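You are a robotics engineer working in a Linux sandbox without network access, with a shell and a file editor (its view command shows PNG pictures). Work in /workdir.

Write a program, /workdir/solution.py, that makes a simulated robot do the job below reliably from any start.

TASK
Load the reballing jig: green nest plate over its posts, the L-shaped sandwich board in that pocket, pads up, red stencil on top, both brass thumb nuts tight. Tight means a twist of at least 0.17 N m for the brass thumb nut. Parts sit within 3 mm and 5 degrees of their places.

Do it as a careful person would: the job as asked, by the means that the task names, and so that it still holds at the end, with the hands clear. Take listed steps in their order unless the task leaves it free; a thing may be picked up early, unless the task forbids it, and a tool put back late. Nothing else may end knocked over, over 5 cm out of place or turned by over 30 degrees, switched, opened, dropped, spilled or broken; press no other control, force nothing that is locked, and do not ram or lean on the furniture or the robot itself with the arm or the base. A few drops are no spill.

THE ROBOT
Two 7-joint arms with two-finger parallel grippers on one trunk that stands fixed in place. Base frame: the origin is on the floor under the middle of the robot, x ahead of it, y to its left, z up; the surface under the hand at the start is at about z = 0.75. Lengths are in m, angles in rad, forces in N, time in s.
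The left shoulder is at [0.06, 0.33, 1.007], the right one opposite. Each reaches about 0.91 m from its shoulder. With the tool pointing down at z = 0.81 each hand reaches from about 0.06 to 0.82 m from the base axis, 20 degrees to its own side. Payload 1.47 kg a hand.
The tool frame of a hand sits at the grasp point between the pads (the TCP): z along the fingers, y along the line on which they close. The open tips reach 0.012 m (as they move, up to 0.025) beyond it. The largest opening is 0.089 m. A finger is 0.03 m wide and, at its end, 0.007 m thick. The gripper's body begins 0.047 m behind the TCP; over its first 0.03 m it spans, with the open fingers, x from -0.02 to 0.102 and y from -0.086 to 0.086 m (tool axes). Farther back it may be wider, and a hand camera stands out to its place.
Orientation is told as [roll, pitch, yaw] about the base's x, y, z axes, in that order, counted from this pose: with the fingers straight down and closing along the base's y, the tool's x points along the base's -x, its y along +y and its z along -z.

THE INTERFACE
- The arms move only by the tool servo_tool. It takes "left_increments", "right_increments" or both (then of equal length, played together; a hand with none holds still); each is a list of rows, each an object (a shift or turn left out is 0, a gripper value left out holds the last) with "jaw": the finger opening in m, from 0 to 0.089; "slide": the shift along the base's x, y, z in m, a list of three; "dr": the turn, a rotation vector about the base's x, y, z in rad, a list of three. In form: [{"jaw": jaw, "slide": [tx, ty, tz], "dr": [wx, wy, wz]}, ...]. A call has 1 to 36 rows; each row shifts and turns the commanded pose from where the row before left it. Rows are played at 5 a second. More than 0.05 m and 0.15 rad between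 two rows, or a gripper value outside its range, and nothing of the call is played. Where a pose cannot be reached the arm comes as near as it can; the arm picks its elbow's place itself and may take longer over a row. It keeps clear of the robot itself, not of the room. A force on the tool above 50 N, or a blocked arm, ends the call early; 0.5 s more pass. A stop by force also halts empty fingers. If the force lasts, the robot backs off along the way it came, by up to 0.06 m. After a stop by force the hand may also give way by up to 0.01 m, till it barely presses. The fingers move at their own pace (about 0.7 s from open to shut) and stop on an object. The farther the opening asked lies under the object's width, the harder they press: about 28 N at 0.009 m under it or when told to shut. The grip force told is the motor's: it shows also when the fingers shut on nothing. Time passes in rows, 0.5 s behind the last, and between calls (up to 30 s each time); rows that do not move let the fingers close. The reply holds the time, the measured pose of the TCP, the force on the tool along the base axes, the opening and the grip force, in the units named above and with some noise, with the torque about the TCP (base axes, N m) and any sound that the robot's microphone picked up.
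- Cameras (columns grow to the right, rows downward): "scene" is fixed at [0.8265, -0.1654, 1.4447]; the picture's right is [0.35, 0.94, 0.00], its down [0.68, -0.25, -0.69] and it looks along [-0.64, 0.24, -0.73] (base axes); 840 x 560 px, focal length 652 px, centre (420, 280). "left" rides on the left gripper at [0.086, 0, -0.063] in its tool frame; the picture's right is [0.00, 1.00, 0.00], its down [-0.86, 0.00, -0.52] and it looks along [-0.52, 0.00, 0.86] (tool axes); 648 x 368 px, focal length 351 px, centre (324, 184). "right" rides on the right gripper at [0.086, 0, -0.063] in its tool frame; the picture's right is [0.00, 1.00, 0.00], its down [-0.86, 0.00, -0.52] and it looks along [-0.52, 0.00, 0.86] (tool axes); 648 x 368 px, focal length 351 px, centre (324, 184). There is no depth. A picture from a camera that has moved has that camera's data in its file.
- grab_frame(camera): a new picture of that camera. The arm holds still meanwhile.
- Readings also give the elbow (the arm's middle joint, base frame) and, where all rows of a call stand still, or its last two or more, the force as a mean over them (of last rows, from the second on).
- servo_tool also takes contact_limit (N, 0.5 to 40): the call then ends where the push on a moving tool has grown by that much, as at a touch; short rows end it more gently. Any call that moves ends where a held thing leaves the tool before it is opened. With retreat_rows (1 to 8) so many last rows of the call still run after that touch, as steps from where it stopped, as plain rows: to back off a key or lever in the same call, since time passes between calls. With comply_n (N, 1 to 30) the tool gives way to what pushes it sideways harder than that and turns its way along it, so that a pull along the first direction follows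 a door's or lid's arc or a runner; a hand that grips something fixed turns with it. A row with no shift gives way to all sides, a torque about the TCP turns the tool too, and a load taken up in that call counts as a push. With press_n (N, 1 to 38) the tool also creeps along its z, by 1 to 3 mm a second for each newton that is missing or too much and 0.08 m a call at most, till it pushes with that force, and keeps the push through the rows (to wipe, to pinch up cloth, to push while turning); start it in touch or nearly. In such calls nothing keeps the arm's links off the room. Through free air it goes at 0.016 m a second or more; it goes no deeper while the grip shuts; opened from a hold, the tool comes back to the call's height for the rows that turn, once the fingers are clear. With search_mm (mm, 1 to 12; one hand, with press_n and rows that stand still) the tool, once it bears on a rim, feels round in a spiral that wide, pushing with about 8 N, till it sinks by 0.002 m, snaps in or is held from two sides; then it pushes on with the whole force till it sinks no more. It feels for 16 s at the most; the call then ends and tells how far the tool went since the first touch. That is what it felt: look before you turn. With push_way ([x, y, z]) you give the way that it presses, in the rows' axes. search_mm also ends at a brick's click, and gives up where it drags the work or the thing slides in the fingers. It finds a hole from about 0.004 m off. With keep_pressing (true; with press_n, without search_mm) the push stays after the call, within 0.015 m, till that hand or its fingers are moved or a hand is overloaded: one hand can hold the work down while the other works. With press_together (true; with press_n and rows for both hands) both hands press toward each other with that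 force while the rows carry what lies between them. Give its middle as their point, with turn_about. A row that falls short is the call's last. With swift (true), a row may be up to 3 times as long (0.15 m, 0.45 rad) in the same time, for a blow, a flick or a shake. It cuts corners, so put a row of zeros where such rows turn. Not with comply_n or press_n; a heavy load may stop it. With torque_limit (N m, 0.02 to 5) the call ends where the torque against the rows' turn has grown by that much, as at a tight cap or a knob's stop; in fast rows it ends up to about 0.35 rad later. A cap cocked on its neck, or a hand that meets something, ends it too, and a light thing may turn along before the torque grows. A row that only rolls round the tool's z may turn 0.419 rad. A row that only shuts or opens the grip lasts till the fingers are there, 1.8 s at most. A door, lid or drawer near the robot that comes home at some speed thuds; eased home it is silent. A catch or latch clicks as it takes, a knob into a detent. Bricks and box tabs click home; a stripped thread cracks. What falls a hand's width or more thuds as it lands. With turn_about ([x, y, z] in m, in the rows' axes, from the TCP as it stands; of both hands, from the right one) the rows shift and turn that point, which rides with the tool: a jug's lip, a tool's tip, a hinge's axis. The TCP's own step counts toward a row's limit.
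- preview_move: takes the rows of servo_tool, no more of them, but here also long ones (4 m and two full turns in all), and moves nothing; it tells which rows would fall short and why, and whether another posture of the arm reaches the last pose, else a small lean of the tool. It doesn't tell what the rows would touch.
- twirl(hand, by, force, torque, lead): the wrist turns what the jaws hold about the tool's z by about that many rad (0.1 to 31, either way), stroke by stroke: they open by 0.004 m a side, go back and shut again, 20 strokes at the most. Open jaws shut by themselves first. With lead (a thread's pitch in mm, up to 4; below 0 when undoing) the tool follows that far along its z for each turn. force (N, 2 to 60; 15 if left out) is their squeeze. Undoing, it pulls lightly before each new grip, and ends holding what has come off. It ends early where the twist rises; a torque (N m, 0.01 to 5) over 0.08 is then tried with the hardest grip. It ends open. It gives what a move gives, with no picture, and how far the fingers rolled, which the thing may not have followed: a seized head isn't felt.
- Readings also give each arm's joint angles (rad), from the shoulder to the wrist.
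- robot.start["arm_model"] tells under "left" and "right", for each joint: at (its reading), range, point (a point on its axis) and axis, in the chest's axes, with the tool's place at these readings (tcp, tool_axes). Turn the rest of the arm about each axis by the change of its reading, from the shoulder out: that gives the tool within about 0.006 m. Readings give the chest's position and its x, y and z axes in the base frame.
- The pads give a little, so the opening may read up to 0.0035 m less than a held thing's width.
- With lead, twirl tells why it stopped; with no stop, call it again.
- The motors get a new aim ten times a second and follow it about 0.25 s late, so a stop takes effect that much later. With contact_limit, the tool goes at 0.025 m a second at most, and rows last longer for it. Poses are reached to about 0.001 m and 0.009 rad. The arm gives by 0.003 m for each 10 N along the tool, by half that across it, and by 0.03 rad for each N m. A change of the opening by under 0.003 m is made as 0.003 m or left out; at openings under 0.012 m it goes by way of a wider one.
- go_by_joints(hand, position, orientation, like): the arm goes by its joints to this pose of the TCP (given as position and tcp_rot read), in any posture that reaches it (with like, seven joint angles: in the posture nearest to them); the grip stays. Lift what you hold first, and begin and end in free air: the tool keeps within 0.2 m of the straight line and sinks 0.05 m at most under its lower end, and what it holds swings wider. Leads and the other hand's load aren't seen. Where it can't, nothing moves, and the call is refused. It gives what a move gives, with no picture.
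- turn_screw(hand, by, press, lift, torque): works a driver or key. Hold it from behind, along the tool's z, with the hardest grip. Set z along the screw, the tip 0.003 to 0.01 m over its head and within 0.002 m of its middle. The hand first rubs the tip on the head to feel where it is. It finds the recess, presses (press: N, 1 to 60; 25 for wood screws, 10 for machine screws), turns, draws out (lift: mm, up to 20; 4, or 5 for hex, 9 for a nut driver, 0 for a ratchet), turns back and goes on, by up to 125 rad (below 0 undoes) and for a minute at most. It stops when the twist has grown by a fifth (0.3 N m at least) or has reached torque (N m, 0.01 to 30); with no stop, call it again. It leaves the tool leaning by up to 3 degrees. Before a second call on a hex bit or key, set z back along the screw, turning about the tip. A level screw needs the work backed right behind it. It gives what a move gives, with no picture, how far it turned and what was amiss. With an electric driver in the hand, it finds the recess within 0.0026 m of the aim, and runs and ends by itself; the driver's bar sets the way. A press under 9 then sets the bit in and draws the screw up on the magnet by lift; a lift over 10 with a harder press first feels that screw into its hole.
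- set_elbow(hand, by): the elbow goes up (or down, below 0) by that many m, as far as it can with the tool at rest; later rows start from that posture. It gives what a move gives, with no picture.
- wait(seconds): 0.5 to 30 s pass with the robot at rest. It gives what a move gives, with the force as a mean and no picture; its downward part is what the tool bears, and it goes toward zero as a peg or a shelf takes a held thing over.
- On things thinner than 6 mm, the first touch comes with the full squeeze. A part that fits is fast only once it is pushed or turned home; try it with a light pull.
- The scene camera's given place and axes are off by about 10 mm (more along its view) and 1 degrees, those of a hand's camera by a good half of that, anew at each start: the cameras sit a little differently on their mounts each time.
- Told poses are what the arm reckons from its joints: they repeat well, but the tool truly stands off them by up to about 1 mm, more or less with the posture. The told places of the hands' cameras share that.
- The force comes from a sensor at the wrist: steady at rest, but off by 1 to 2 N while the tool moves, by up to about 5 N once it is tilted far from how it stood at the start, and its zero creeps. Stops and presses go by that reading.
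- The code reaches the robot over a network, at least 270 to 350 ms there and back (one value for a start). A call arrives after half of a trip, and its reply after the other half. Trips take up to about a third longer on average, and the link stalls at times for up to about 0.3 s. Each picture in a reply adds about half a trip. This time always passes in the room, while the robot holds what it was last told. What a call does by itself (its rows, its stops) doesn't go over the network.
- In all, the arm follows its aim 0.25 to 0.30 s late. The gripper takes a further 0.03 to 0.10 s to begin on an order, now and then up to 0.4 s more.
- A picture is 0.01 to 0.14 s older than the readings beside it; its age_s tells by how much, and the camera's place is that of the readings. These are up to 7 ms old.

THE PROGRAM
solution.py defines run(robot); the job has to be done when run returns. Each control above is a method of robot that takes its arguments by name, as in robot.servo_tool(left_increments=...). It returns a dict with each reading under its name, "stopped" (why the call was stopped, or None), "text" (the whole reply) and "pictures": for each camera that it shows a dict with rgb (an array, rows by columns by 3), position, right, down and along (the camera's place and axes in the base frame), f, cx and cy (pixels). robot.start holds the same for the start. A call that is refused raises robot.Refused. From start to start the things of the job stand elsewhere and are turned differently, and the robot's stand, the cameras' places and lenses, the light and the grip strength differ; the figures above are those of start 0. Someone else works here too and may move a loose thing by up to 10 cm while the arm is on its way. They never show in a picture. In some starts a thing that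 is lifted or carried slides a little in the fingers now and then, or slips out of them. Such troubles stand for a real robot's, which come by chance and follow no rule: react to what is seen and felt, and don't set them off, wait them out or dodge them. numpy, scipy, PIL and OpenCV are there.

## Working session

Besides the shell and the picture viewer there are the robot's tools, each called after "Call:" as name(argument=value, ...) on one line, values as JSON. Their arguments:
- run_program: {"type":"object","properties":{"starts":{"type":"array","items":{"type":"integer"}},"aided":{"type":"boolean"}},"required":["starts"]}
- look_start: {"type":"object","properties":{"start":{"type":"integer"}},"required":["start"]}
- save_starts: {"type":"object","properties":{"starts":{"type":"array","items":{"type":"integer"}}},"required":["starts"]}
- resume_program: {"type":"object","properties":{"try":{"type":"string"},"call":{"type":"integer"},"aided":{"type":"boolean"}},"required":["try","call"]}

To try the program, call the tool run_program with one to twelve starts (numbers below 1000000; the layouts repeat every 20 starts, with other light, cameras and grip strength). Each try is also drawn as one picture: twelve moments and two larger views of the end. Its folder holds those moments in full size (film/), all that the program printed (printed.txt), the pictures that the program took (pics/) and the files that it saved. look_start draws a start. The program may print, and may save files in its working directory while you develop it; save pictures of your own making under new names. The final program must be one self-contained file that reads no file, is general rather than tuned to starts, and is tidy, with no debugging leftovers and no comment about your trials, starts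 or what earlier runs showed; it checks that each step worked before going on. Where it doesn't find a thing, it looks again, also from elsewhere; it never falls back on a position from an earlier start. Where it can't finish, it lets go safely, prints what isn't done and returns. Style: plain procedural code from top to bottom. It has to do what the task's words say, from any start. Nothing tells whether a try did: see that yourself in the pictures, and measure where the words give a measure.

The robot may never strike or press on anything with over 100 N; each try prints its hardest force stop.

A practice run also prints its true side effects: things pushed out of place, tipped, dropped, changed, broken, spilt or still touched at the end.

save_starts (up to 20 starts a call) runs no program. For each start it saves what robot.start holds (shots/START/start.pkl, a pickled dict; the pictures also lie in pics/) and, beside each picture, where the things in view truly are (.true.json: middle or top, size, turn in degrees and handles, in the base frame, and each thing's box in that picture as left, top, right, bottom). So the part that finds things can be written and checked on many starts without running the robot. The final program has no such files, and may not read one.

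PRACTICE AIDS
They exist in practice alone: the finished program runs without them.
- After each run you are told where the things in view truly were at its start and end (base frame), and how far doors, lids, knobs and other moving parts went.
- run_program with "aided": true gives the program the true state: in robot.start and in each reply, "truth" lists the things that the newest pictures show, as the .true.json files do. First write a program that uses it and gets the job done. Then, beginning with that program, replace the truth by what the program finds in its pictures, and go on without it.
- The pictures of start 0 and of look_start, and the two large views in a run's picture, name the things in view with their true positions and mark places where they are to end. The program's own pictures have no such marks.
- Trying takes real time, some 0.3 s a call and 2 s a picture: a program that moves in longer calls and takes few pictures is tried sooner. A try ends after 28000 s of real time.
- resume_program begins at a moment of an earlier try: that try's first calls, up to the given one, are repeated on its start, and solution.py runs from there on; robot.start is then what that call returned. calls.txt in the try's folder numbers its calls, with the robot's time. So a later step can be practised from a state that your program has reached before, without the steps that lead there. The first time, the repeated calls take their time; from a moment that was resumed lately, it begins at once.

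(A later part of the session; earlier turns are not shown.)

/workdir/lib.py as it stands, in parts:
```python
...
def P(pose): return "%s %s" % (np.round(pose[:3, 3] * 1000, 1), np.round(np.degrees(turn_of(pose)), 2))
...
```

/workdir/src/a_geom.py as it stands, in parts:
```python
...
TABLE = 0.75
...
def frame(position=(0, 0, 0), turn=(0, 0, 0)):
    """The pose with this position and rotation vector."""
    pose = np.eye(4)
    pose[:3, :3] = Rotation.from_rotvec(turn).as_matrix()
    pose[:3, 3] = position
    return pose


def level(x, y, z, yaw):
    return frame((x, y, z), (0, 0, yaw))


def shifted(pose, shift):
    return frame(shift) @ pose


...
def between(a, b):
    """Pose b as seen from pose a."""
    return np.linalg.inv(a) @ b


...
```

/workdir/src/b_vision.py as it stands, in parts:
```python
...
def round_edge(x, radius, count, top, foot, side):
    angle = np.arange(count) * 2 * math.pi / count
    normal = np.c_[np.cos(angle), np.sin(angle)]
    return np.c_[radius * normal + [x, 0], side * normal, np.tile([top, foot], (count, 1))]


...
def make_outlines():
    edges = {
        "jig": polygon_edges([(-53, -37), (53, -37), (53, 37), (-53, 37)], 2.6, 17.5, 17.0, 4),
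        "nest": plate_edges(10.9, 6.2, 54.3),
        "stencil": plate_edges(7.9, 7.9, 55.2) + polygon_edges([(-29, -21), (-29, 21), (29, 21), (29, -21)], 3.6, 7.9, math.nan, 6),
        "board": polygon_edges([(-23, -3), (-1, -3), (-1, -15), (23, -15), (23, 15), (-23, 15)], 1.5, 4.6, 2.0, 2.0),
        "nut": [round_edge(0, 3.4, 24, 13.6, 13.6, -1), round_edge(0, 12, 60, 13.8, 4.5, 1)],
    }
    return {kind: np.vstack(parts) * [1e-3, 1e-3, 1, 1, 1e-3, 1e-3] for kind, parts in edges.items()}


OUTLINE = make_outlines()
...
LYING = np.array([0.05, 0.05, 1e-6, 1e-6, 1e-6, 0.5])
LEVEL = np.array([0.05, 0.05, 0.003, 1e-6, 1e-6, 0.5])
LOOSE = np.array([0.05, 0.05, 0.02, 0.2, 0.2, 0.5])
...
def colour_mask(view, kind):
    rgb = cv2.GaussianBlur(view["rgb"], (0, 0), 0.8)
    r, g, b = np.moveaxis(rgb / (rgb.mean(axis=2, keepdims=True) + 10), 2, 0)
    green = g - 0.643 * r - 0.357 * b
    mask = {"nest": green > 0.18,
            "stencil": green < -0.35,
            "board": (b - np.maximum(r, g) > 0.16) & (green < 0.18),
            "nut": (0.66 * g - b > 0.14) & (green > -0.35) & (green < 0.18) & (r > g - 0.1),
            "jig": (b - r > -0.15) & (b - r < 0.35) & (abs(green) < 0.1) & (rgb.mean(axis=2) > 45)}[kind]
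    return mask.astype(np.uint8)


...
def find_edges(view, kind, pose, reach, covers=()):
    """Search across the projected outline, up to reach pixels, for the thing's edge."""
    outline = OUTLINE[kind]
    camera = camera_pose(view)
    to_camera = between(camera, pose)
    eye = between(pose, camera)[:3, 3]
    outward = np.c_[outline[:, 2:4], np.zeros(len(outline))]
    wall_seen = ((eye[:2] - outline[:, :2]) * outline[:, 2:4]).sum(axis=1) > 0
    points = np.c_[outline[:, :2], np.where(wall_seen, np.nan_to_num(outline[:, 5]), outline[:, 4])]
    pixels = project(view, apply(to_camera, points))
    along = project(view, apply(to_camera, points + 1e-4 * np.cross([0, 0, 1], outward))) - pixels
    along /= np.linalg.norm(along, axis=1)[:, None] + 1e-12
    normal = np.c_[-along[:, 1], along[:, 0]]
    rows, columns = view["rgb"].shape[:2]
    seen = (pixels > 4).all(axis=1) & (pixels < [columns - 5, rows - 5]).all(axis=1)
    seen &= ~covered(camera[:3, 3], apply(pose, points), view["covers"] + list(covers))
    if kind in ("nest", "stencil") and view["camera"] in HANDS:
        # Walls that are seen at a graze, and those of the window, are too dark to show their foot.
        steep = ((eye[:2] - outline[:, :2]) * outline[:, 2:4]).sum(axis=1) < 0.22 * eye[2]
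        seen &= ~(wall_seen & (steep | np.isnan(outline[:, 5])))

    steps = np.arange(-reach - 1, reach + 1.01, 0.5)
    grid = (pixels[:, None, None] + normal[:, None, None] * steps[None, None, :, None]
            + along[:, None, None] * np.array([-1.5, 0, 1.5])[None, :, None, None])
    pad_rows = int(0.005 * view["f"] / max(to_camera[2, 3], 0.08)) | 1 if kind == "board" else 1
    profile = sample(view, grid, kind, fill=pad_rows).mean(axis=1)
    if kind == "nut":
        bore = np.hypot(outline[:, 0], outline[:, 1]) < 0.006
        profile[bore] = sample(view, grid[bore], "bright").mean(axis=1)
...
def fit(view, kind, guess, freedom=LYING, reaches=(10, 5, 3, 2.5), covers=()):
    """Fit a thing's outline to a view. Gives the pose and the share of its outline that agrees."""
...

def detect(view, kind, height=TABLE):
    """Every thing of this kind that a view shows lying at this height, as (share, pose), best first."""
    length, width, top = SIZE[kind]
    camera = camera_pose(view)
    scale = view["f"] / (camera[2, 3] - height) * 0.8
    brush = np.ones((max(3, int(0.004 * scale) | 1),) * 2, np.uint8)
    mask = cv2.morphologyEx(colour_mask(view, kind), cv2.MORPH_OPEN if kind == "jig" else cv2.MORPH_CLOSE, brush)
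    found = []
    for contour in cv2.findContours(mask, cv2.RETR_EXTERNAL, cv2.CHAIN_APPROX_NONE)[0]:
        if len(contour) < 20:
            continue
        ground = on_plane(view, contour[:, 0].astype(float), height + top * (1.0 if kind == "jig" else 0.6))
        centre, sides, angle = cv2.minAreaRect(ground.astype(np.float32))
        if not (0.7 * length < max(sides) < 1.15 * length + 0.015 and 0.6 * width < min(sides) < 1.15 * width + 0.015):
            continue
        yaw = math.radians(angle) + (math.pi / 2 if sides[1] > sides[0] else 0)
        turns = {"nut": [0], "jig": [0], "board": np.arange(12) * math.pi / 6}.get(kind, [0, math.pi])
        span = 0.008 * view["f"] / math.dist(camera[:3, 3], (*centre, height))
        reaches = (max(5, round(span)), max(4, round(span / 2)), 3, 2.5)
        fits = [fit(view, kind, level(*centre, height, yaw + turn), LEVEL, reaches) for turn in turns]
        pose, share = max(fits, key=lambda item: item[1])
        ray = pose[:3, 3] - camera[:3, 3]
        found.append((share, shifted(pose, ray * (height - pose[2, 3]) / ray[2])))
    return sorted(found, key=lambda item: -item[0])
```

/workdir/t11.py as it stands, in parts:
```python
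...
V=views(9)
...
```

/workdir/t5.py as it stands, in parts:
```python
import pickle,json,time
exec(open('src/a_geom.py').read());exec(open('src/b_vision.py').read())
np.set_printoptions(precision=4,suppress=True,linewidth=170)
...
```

View /workdir/v/a.png

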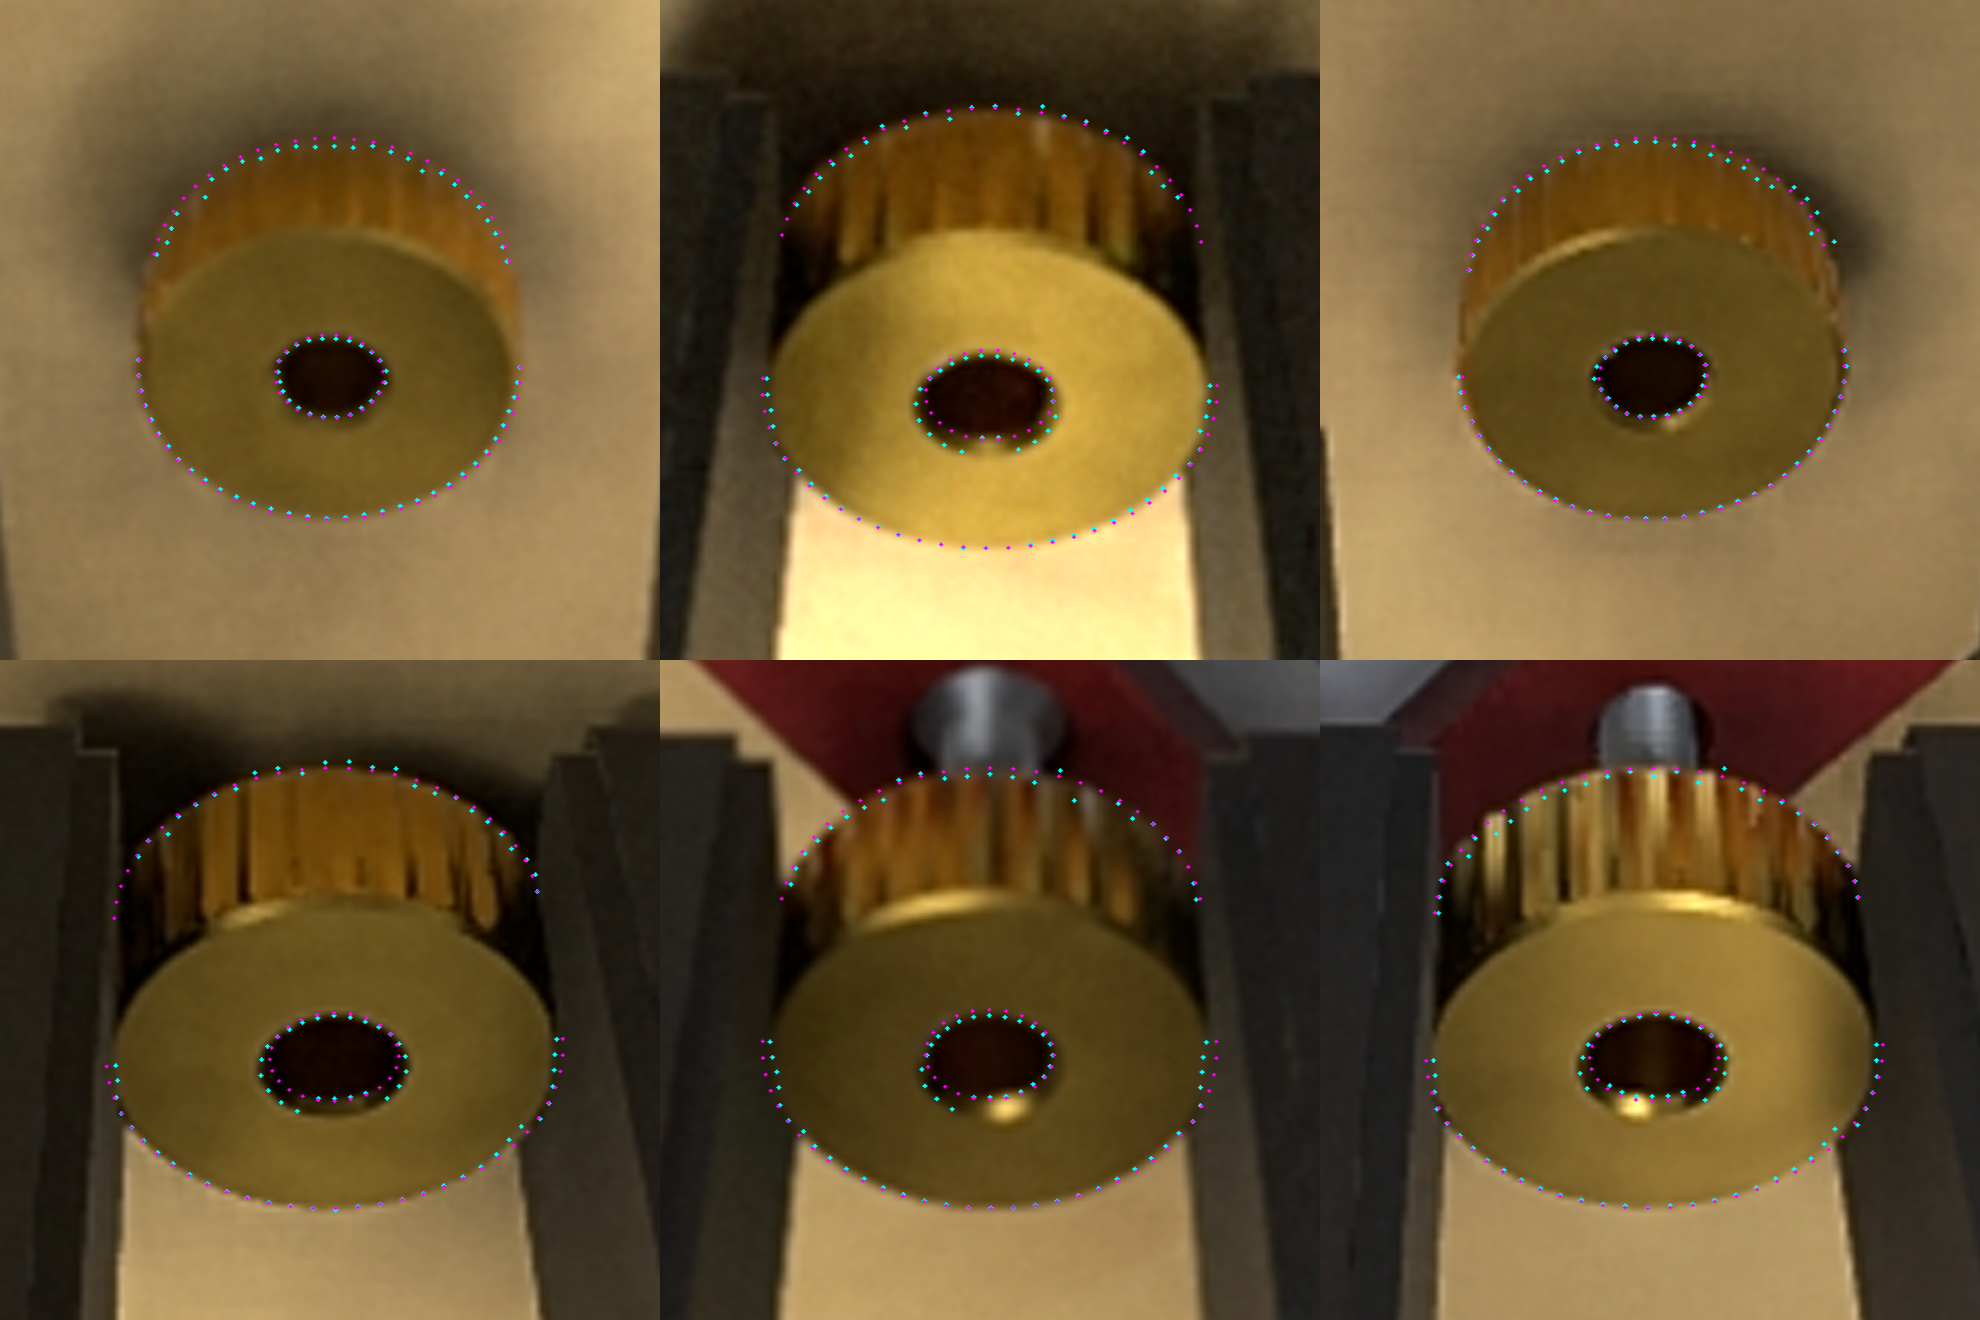

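```bash
cd /workdir; cat > t13.py <<'E'
exec(open('t11.py').read().split("def show")[0])
for rb,zb,ro,zt,zf in ((3.4,13.6,12,13.8,4.5),(3.7,14,11.8,13.8,4.7),(3.7,14,11.75,13.8,4.5),(3.65,14,11.7,13.8,4.5),(3.7,13.9,11.7,13.7,4.6)):
    OUTLINE['nut']=np.vstack([round_edge(0, rb, 24, zb, zb, -1), round_edge(0, ro, 60, zt, zf, 1)])*[1e-3, 1e-3, 1, 1, 1e-3, 1e-3]
    print(rb,zb,ro,zt,zf)
    for i,p in ((34,level(.4252,.124,.75,0)),(35,level(.4252,.124,.75,0)),(36,level(.4252,.124,.75,0)),(44,level(.2568,.0417,.75,0)),(45,level(.2568,.0417,.75,0)),(46,level(.2568,.0417,.75,0)),(37,V[37]['hand']@frame((0.0004,0,-.0299))),(39,V[39]['hand']@frame((0.0004,0,-.0299))),(47,V[47]['hand']@frame((0.0005,0,-.0283))),(48,V[48]['hand']@frame((0.0005,0,-.0283)))):
        q,s=fit(V[i],'nut',p); q2,s2=fit(V[i],'nut',p,LEVEL)
        print('  ',i,P(q)[:20],P(between(V[i]['hand'],q))[:20],'%.2f'%s,' dz %.1f %.2f'%(1e3*(q2[2,3]-q[2,3]),s2))
E
python t13.py
```

```text
left nest [ 1.3 -0.7  0.8] [-0.1  -0.08  0.  ] was [ 1.5 -1.  -0.3] [-0.18 -0.13  0.11] [np.float64(0.3), np.float64(0.46), np.float64(0.3), np.float64(0.23), np.float64(0.25), np.float64(0.27)]
right stencil [-6.  -2.3  0.6] [-0.17  0.55 -0.19] was [-5.9 -2.8 -0.4] [-0.25  0.52 -0.15] [np.float64(0.16), np.float64(0.17), np.float64(0.13), np.float64(0.26), np.float64(0.28), np.float64(0.2)]
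3.4 13.6 12 13.8 4.5
   34 [425.3 124.1 750. ]  [  11.5   -3.7 -150. 0.86  dz -4.2 0.96
   35 [425.2 124.  750. ]  [  0.8  -0.1 -54.3]  0.90  dz -2.1 0.98
   36 [424.7 124.  750. ]  [ -0.    0.1 -29.9]  0.80  dz -1.7 0.79
   44 [256.6  41.8 750. ]  [  14.3    6.3 -150. 1.00  dz -3.2 1.00
   45 [256.9  41.8 750. ]  [ -0.5   0.5 -54.4]  0.93  dz -1.3 0.95
   46 [256.2  41.6 750. ]  [  0.9   0.4 -28.3]  0.80  dz -0.6 0.79
   37 [440.2  39.7 810.3]  [  0.4  -0.2 -29.9]  0.85  dz -1.5 0.87
   39 [416.6  56.7 800.5]  [  0.    0.1 -29.9]  0.74  dz -1.6 0.86
   47 [438.8  -0.3 811.9]  [  1.    0.1 -28.3]  0.81  dz -0.7 0.85
   48 [415. -17. 800.] [   [  1.    0.1 -28.3]  0.80  dz -1.0 0.89
3.7 14 11.8 13.8 4.7
   34 [425.4 124.2 750. ]  [  11.7   -3.7 -150. 0.96  dz -2.8 1.00
   35 [425.2 124.  750. ]  [  0.9  -0.1 -54.3]  0.83  dz -0.4 0.85
   36 [425. 124. 750.] [-0 [  0.2  -0.1 -29.9]  0.87  dz -0.4 0.87
   44 [256.6  41.8 750. ]  [  14.3    6.4 -150. 0.98  dz -0.8 1.00
   45 [256.9  41.9 750. ]  [ -0.4   0.4 -54.4]  0.82  dz 0.2 0.83
   46 [256.2  41.7 750. ]  [  1.    0.4 -28.3]  0.81  dz 0.7 0.82
   37 [440.1  39.6 810.3]  [  0.4  -0.1 -29.9]  0.87  dz -0.1 0.86
   39 [416.4  56.8 800.5]  [  0.2   0.1 -29.9]  0.82  dz -0.3 0.82
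   47 [438.8  -0.4 811.9]  [  1.1   0.1 -28.3]  0.90  dz 0.6 0.90
   48 [415. -17. 800.] [   [  1.1   0.1 -28.3]  0.90  dz 0.3 0.87
3.7 14 11.75 13.8 4.5
   34 [425.4 124.3 750. ]  [  11.7   -3.7 -150. 0.96  dz -2.7 1.00
   35 [425.2 123.9 750. ]  [  0.9  -0.1 -54.3]  0.83  dz -0.3 0.85
   36 [425.  124.1 750. ]  [  0.2  -0.1 -29.9]  0.86  dz -0.3 0.87
   44 [256.5  41.8 750. ]  [  14.3    6.4 -150. 0.98  dz -0.6 0.98
   45 [256.8  41.9 750. ]  [ -0.4   0.4 -54.4]  0.83  dz 0.3 0.83
   46 [256.2  41.7 750. ]  [  1.    0.4 -28.3]  0.81  dz 0.6 0.85
   37 [440.1  39.7 810.3]  [  0.4  -0.1 -29.9]  0.88  dz -0.0 0.88
   39 [416.4  56.8 800.5]  [  0.3   0.1 -29.9]  0.83  dz -0.4 0.83
   47 [438.7  -0.4 811.9]  [  1.2   0.2 -28.3]  0.88  dz 0.7 0.88
   48 [414.9 -17.1 800. ]  [  1.1   0.1 -28.3]  0.90  dz 0.3 0.88
3.65 14 11.7 13.8 4.5
   34 [425.4 124.3 750. ]  [  11.7   -3.7 -150. 0.96  dz -2.1 1.00
   35 [425.2 123.9 750. ]  [  0.9  -0.1 -54.3]  0.85  dz 0.1 0.85
   36 [425.  124.1 750. ]  [  0.2  -0.1 -29.9]  0.86  dz -0.0 0.86
   44 [256.6  41.8 750. ]  [  14.3    6.4 -150. 1.00  dz -0.1 1.00
   45 [256.8  42.  750. ]  [ -0.4   0.3 -54.4]  0.81  dz 0.7 0.83
   46 [256.2  41.7 750. ]  [  1.    0.4 -28.3]  0.81  dz 1.1 0.86
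   37 [440.1  39.6 810.3]  [  0.4  -0.1 -29.9]  0.89  dz 0.3 0.88
   39 [416.4  56.8 800.5]  [  0.3   0.1 -29.9]  0.82  dz -0.1 0.83
   47 [438.8  -0.5 811.9]  [  1.2   0.2 -28.3]  0.89  dz 1.2 0.86
   48 [414.9 -17.1 800. ]  [  1.1   0.1 -28.3]  0.88  dz 0.6 0.88
3.7 13.9 11.7 13.7 4.6
   34 [425.5 124.3 750. ]  [  11.8   -3.7 -150. 1.00  dz -1.8 1.00
   35 [425.3 123.9 750. ]  [  1.   -0.1 -54.3]  0.85  dz 0.4 0.83
   36 [425.1 124.1 750. ]  [  0.3  -0.1 -29.9]  0.87  dz 0.2 0.87
   44 [256.5  41.8 750. ]  [  14.3    6.4 -150. 0.98  dz 0.4 0.98
   45 [256.8  42.  750. ]  [ -0.3   0.4 -54.4]  0.81  dz 1.1 0.83
   46 [256.1  41.8 750. ]  [  1.2   0.4 -28.3]  0.77  dz 1.3 0.82
   37 [440.   39.7 810.3]  [  0.5  -0.1 -29.9]  0.86  dz 0.6 0.87
   39 [416.3  56.9 800.5]  [  0.4   0.  -29.9]  0.81  dz 0.3 0.82
   47 [438.7  -0.5 811.9]  [  1.2   0.2 -28.3]  0.85  dz 1.2 0.90
   48 [414.8 -17.1 800. ]  [  1.2   0.1 -28.3]  0.89  dz 0.9 0.87
```

```bash
cd /workdir; python - <<'E'
p='src/b_vision.py'; s=open(p).read()
s=s.replace('[round_edge(0, 3.4, 24, 13.6, 13.6, -1), round_edge(0, 12, 60, 13.8, 4.5, 1)]','[round_edge(0, 3.7, 24, 14, 14, -1), round_edge(0, 11.75, 60, 13.8, 4.5, 1)]')
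s=s.replace('[(-53, -37), (53, -37), (53, 37), (-53, 37)], 2.6, 17.5, 17.0, 4)','[(-52.6, -36.6), (52.6, -36.6), (52.6, 36.6), (-52.6, 36.6)], 2.6, 17.5, 17.0, 4)')
s=s.replace('''            "jig": (b - r > -0.15)''','''            "bench": (0.66 * g - b < 0.14) & (abs(green) < 0.15) & (b - r < -0.33),
            "jig": (b - r > -0.15)''')
s=s.replace('''def detect(view, kind, height=TABLE):
    """Every thing of this kind that a view shows lying at this height, as (share, pose), best first."""''','''def detect(view, kind, height, freedom=LEVEL):
    """Every thing of this kind that a view shows at about this height, as (share, pose), best first."""''')
s=s.replace('''level(*centre, height, yaw + turn), LEVEL, reaches) for turn in turns]
        pose, share = max(fits, key=lambda item: item[1])
        ray = pose[:3, 3] - camera[:3, 3]
        found.append((share, shifted(pose, ray * (height - pose[2, 3]) / ray[2])))
''','''level(*centre, height, yaw + turn), freedom, reaches) for turn in turns]
        pose, share = max(fits, key=lambda item: item[1])
        if freedom is LEVEL:
            ray = pose[:3, 3] - camera[:3, 3]
            pose = shifted(pose, ray * (height - pose[2, 3]) / ray[2])
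        found.append((share, pose))
''')
s=s.replace('''    wall_seen = ((eye[:2] - outline[:, :2]) * outline[:, 2:4]).sum(axis=1) > 0
''','''    facing = ((eye[:2] - outline[:, :2]) * outline[:, 2:4]).sum(axis=1)
    wall_seen = facing > 0
''')
s=s.replace('''        steep = ((eye[:2] - outline[:, :2]) * outline[:, 2:4]).sum(axis=1) < 0.22 * eye[2]
        seen &= ~(wall_seen & (steep | np.isnan(outline[:, 5])))
''','''        seen &= ~(wall_seen & ((facing < 0.22 * eye[2]) | np.isnan(outline[:, 5])))
''')
open(p,'w').write(s)
E
cat > t14.py <<'E'
exec(open('t11.py').read().split("def show")[0])
def show(i,kind,p,fr=LOOSE,cov=()):
    q,s=fit(V[i],kind,p,fr,covers=cov); print(i,V[i]['camera'],kind,P(q),'%.2f'%s); return q
for i in (7,8): show(i,'jig',level(.4154,.0192,.75,np.radians(90)),LEVEL); show(i,'jig',level(.4154,.0192,.75,np.radians(90)),LYING)
for i in (21,22,23): show(i,'board',level(.4573,-.174,.75,np.radians(135)),LYING);show(i,'board',level(.4573,-.174,.75,np.radians(135)),LOOSE)
for i in (9,10,11): show(i,'nest',level(.3257,.0882,.75,np.radians(85)))
for i in (28,29,30): show(i,'stencil',level(.2967,-.0845,.75,np.radians(2.5)))
for i in (34,35,36): show(i,'nut',level(.4252,.124,.75,0))
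for i in (44,45,46): show(i,'nut',level(.2568,.0417,.75,0))
import time
for i in (49,50):
  for h in (.75,.758,.77,.782):
    t=time.time(); print(i,h,[(round(s,2),P(p)) for s,p in detect(V[i],'nut',h,LOOSE)],round(time.time()-t,2))
ims=[]
for i in (1,7,21,28,44,50):
    im=np.clip(V[i]['rgb'],0,255).astype(np.uint8)[:,:,::-1].copy(); m=colour_mask(V[i],'bench'); im[m>0]=im[m>0]*[1,.4,1]; ims.append(im)
cv2.imwrite('v/a.png',np.vstack([np.hstack(ims[:3]),np.hstack(ims[3:])]))
E
python t14.py
```

```text
left nest [ 1.3 -0.7  0.8] [-0.1  -0.08  0.  ] was [ 1.5 -1.  -0.3] [-0.18 -0.13  0.11] [np.float64(0.3), np.float64(0.46), np.float64(0.3), np.float64(0.23), np.float64(0.25), np.float64(0.27)]
right stencil [-6.  -2.3  0.6] [-0.17  0.55 -0.19] was [-5.9 -2.8 -0.4] [-0.25  0.52 -0.15] [np.float64(0.16), np.float64(0.17), np.float64(0.13), np.float64(0.26), np.float64(0.28), np.float64(0.2)]
7 left jig [415.1  19.1 749.1] [ 0.    0.   90.07] 0.98
7 left jig [415.5  19.  750. ] [-0.   -0.   90.06] 0.98
8 left jig [415.2  19.1 749.5] [ 0.   -0.   90.01] 0.96
8 left jig [415.4  19.1 750. ] [-0.   -0.   89.98] 0.96
21 right board [ 456.6 -174.5  750. ] [ -0.     0.   135.52] 0.71
21 right board [ 462.2 -184.2  717.5] [ 15.42  -4.05 132.53] 0.79
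22 right board [ 457.4 -174.2  750. ] [  0.    -0.   134.89] 1.00
22 right board [ 456.7 -173.6  751. ] [  1.51   0.69 134.89] 1.00
23 right board [ 457.5 -174.1  750. ] [ -0.     0.   134.79] 0.86
23 right board [ 458.6 -175.3  748.5] [ -1.14   0.74 134.86] 0.98
9 left nest [326.1  89.7 749.6] [-2.13  2.41 84.58] 0.92
10 left nest [326.   87.8 750.3] [-0.2   0.14 84.6 ] 1.00
11 left nest [325.7  87.8 750.4] [ 0.09 -0.13 84.59] 1.00
28 left stencil [296.3 -84.4 749.2] [-0.16  0.17  2.6 ] 0.85
29 left stencil [296.7 -84.5 750.1] [0.13 0.2  2.59] 1.00
30 left stencil [297.1 -84.9 750.2] [0.13 0.24 2.67] 1.00
34 left nut [426.9 126.  745.8] [ 0.84 -0.71 -0.  ] 1.00
35 left nut [425.2 123.9 749.9] [0.57 0.46 0.  ] 0.83
36 left nut [425.1 124.1 749.8] [-0.37  0.24 -0.  ] 0.87
44 right nut [256.4  42.1 749.3] [ 0.47 -0.88  0.  ] 0.98
45 right nut [257.3  41.5 750.6] [-0.13 -0.71  0.  ] 0.82
46 right nut [256.7  40.8 750.8] [-0.42  0.12  0.  ] 0.85
49 0.75 [(np.float64(0.81), '[406.5  16.1 777.5] [ -0.39   5.26 178.51]'), (np.float64(0.49), '[409.1  62.3 783.4] [ 1.65 -4.15  0.38]')] 0.06
49 0.758 [(np.float64(0.83), '[406.5  16.1 777.5] [ -0.45   6.2  178.48]'), (np.float64(0.61), '[413.5  60.1 787.5] [-1.09 -0.19  0.38]')] 0.04
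49 0.77 [(np.float64(0.81), '[406.8  16.1 777.7] [ -1.22   5.85 178.49]'), (np.float64(0.6), '[413.7  60.  787.7] [-0.92 -0.04  0.38]')] 0.03
49 0.782 [(np.float64(0.8), '[406.8  16.1 777.7] [ -1.35   5.82 178.49]'), (np.float64(0.6), '[413.5  60.1 787.5] [-1.32 -0.07  0.38]')] 0.03
50 0.75 [(np.float64(0.75), '[407.4  16.3 777.5] [ -3.32 -12.49  16.77]'), (np.float64(0.67), '[411.8  61.5 784.9] [  1.25  -2.85 176.34]')] 0.05
50 0.758 [(np.float64(0.74), '[407.5  16.3 777.6] [ -2.97 -12.7   16.77]'), (np.float64(0.69), '[411.9  61.4 785. ] [  1.1   -2.58 176.35]')] 0.03
50 0.77 [(np.float64(0.74), '[407.8  16.4 777.9] [ -2.96 -12.82  16.77]'), (np.float64(0.68), '[411.8  61.5 784.8] [  1.28  -2.85 176.34]')] 0.04
50 0.782 [(np.float64(0.74), '[408.1  16.4 778.3] [ -3.03 -13.09  16.77]'), (np.float64(0.68), '[412.3  61.1 785.6] [  0.88  -2.26 176.35]')] 0.03
```

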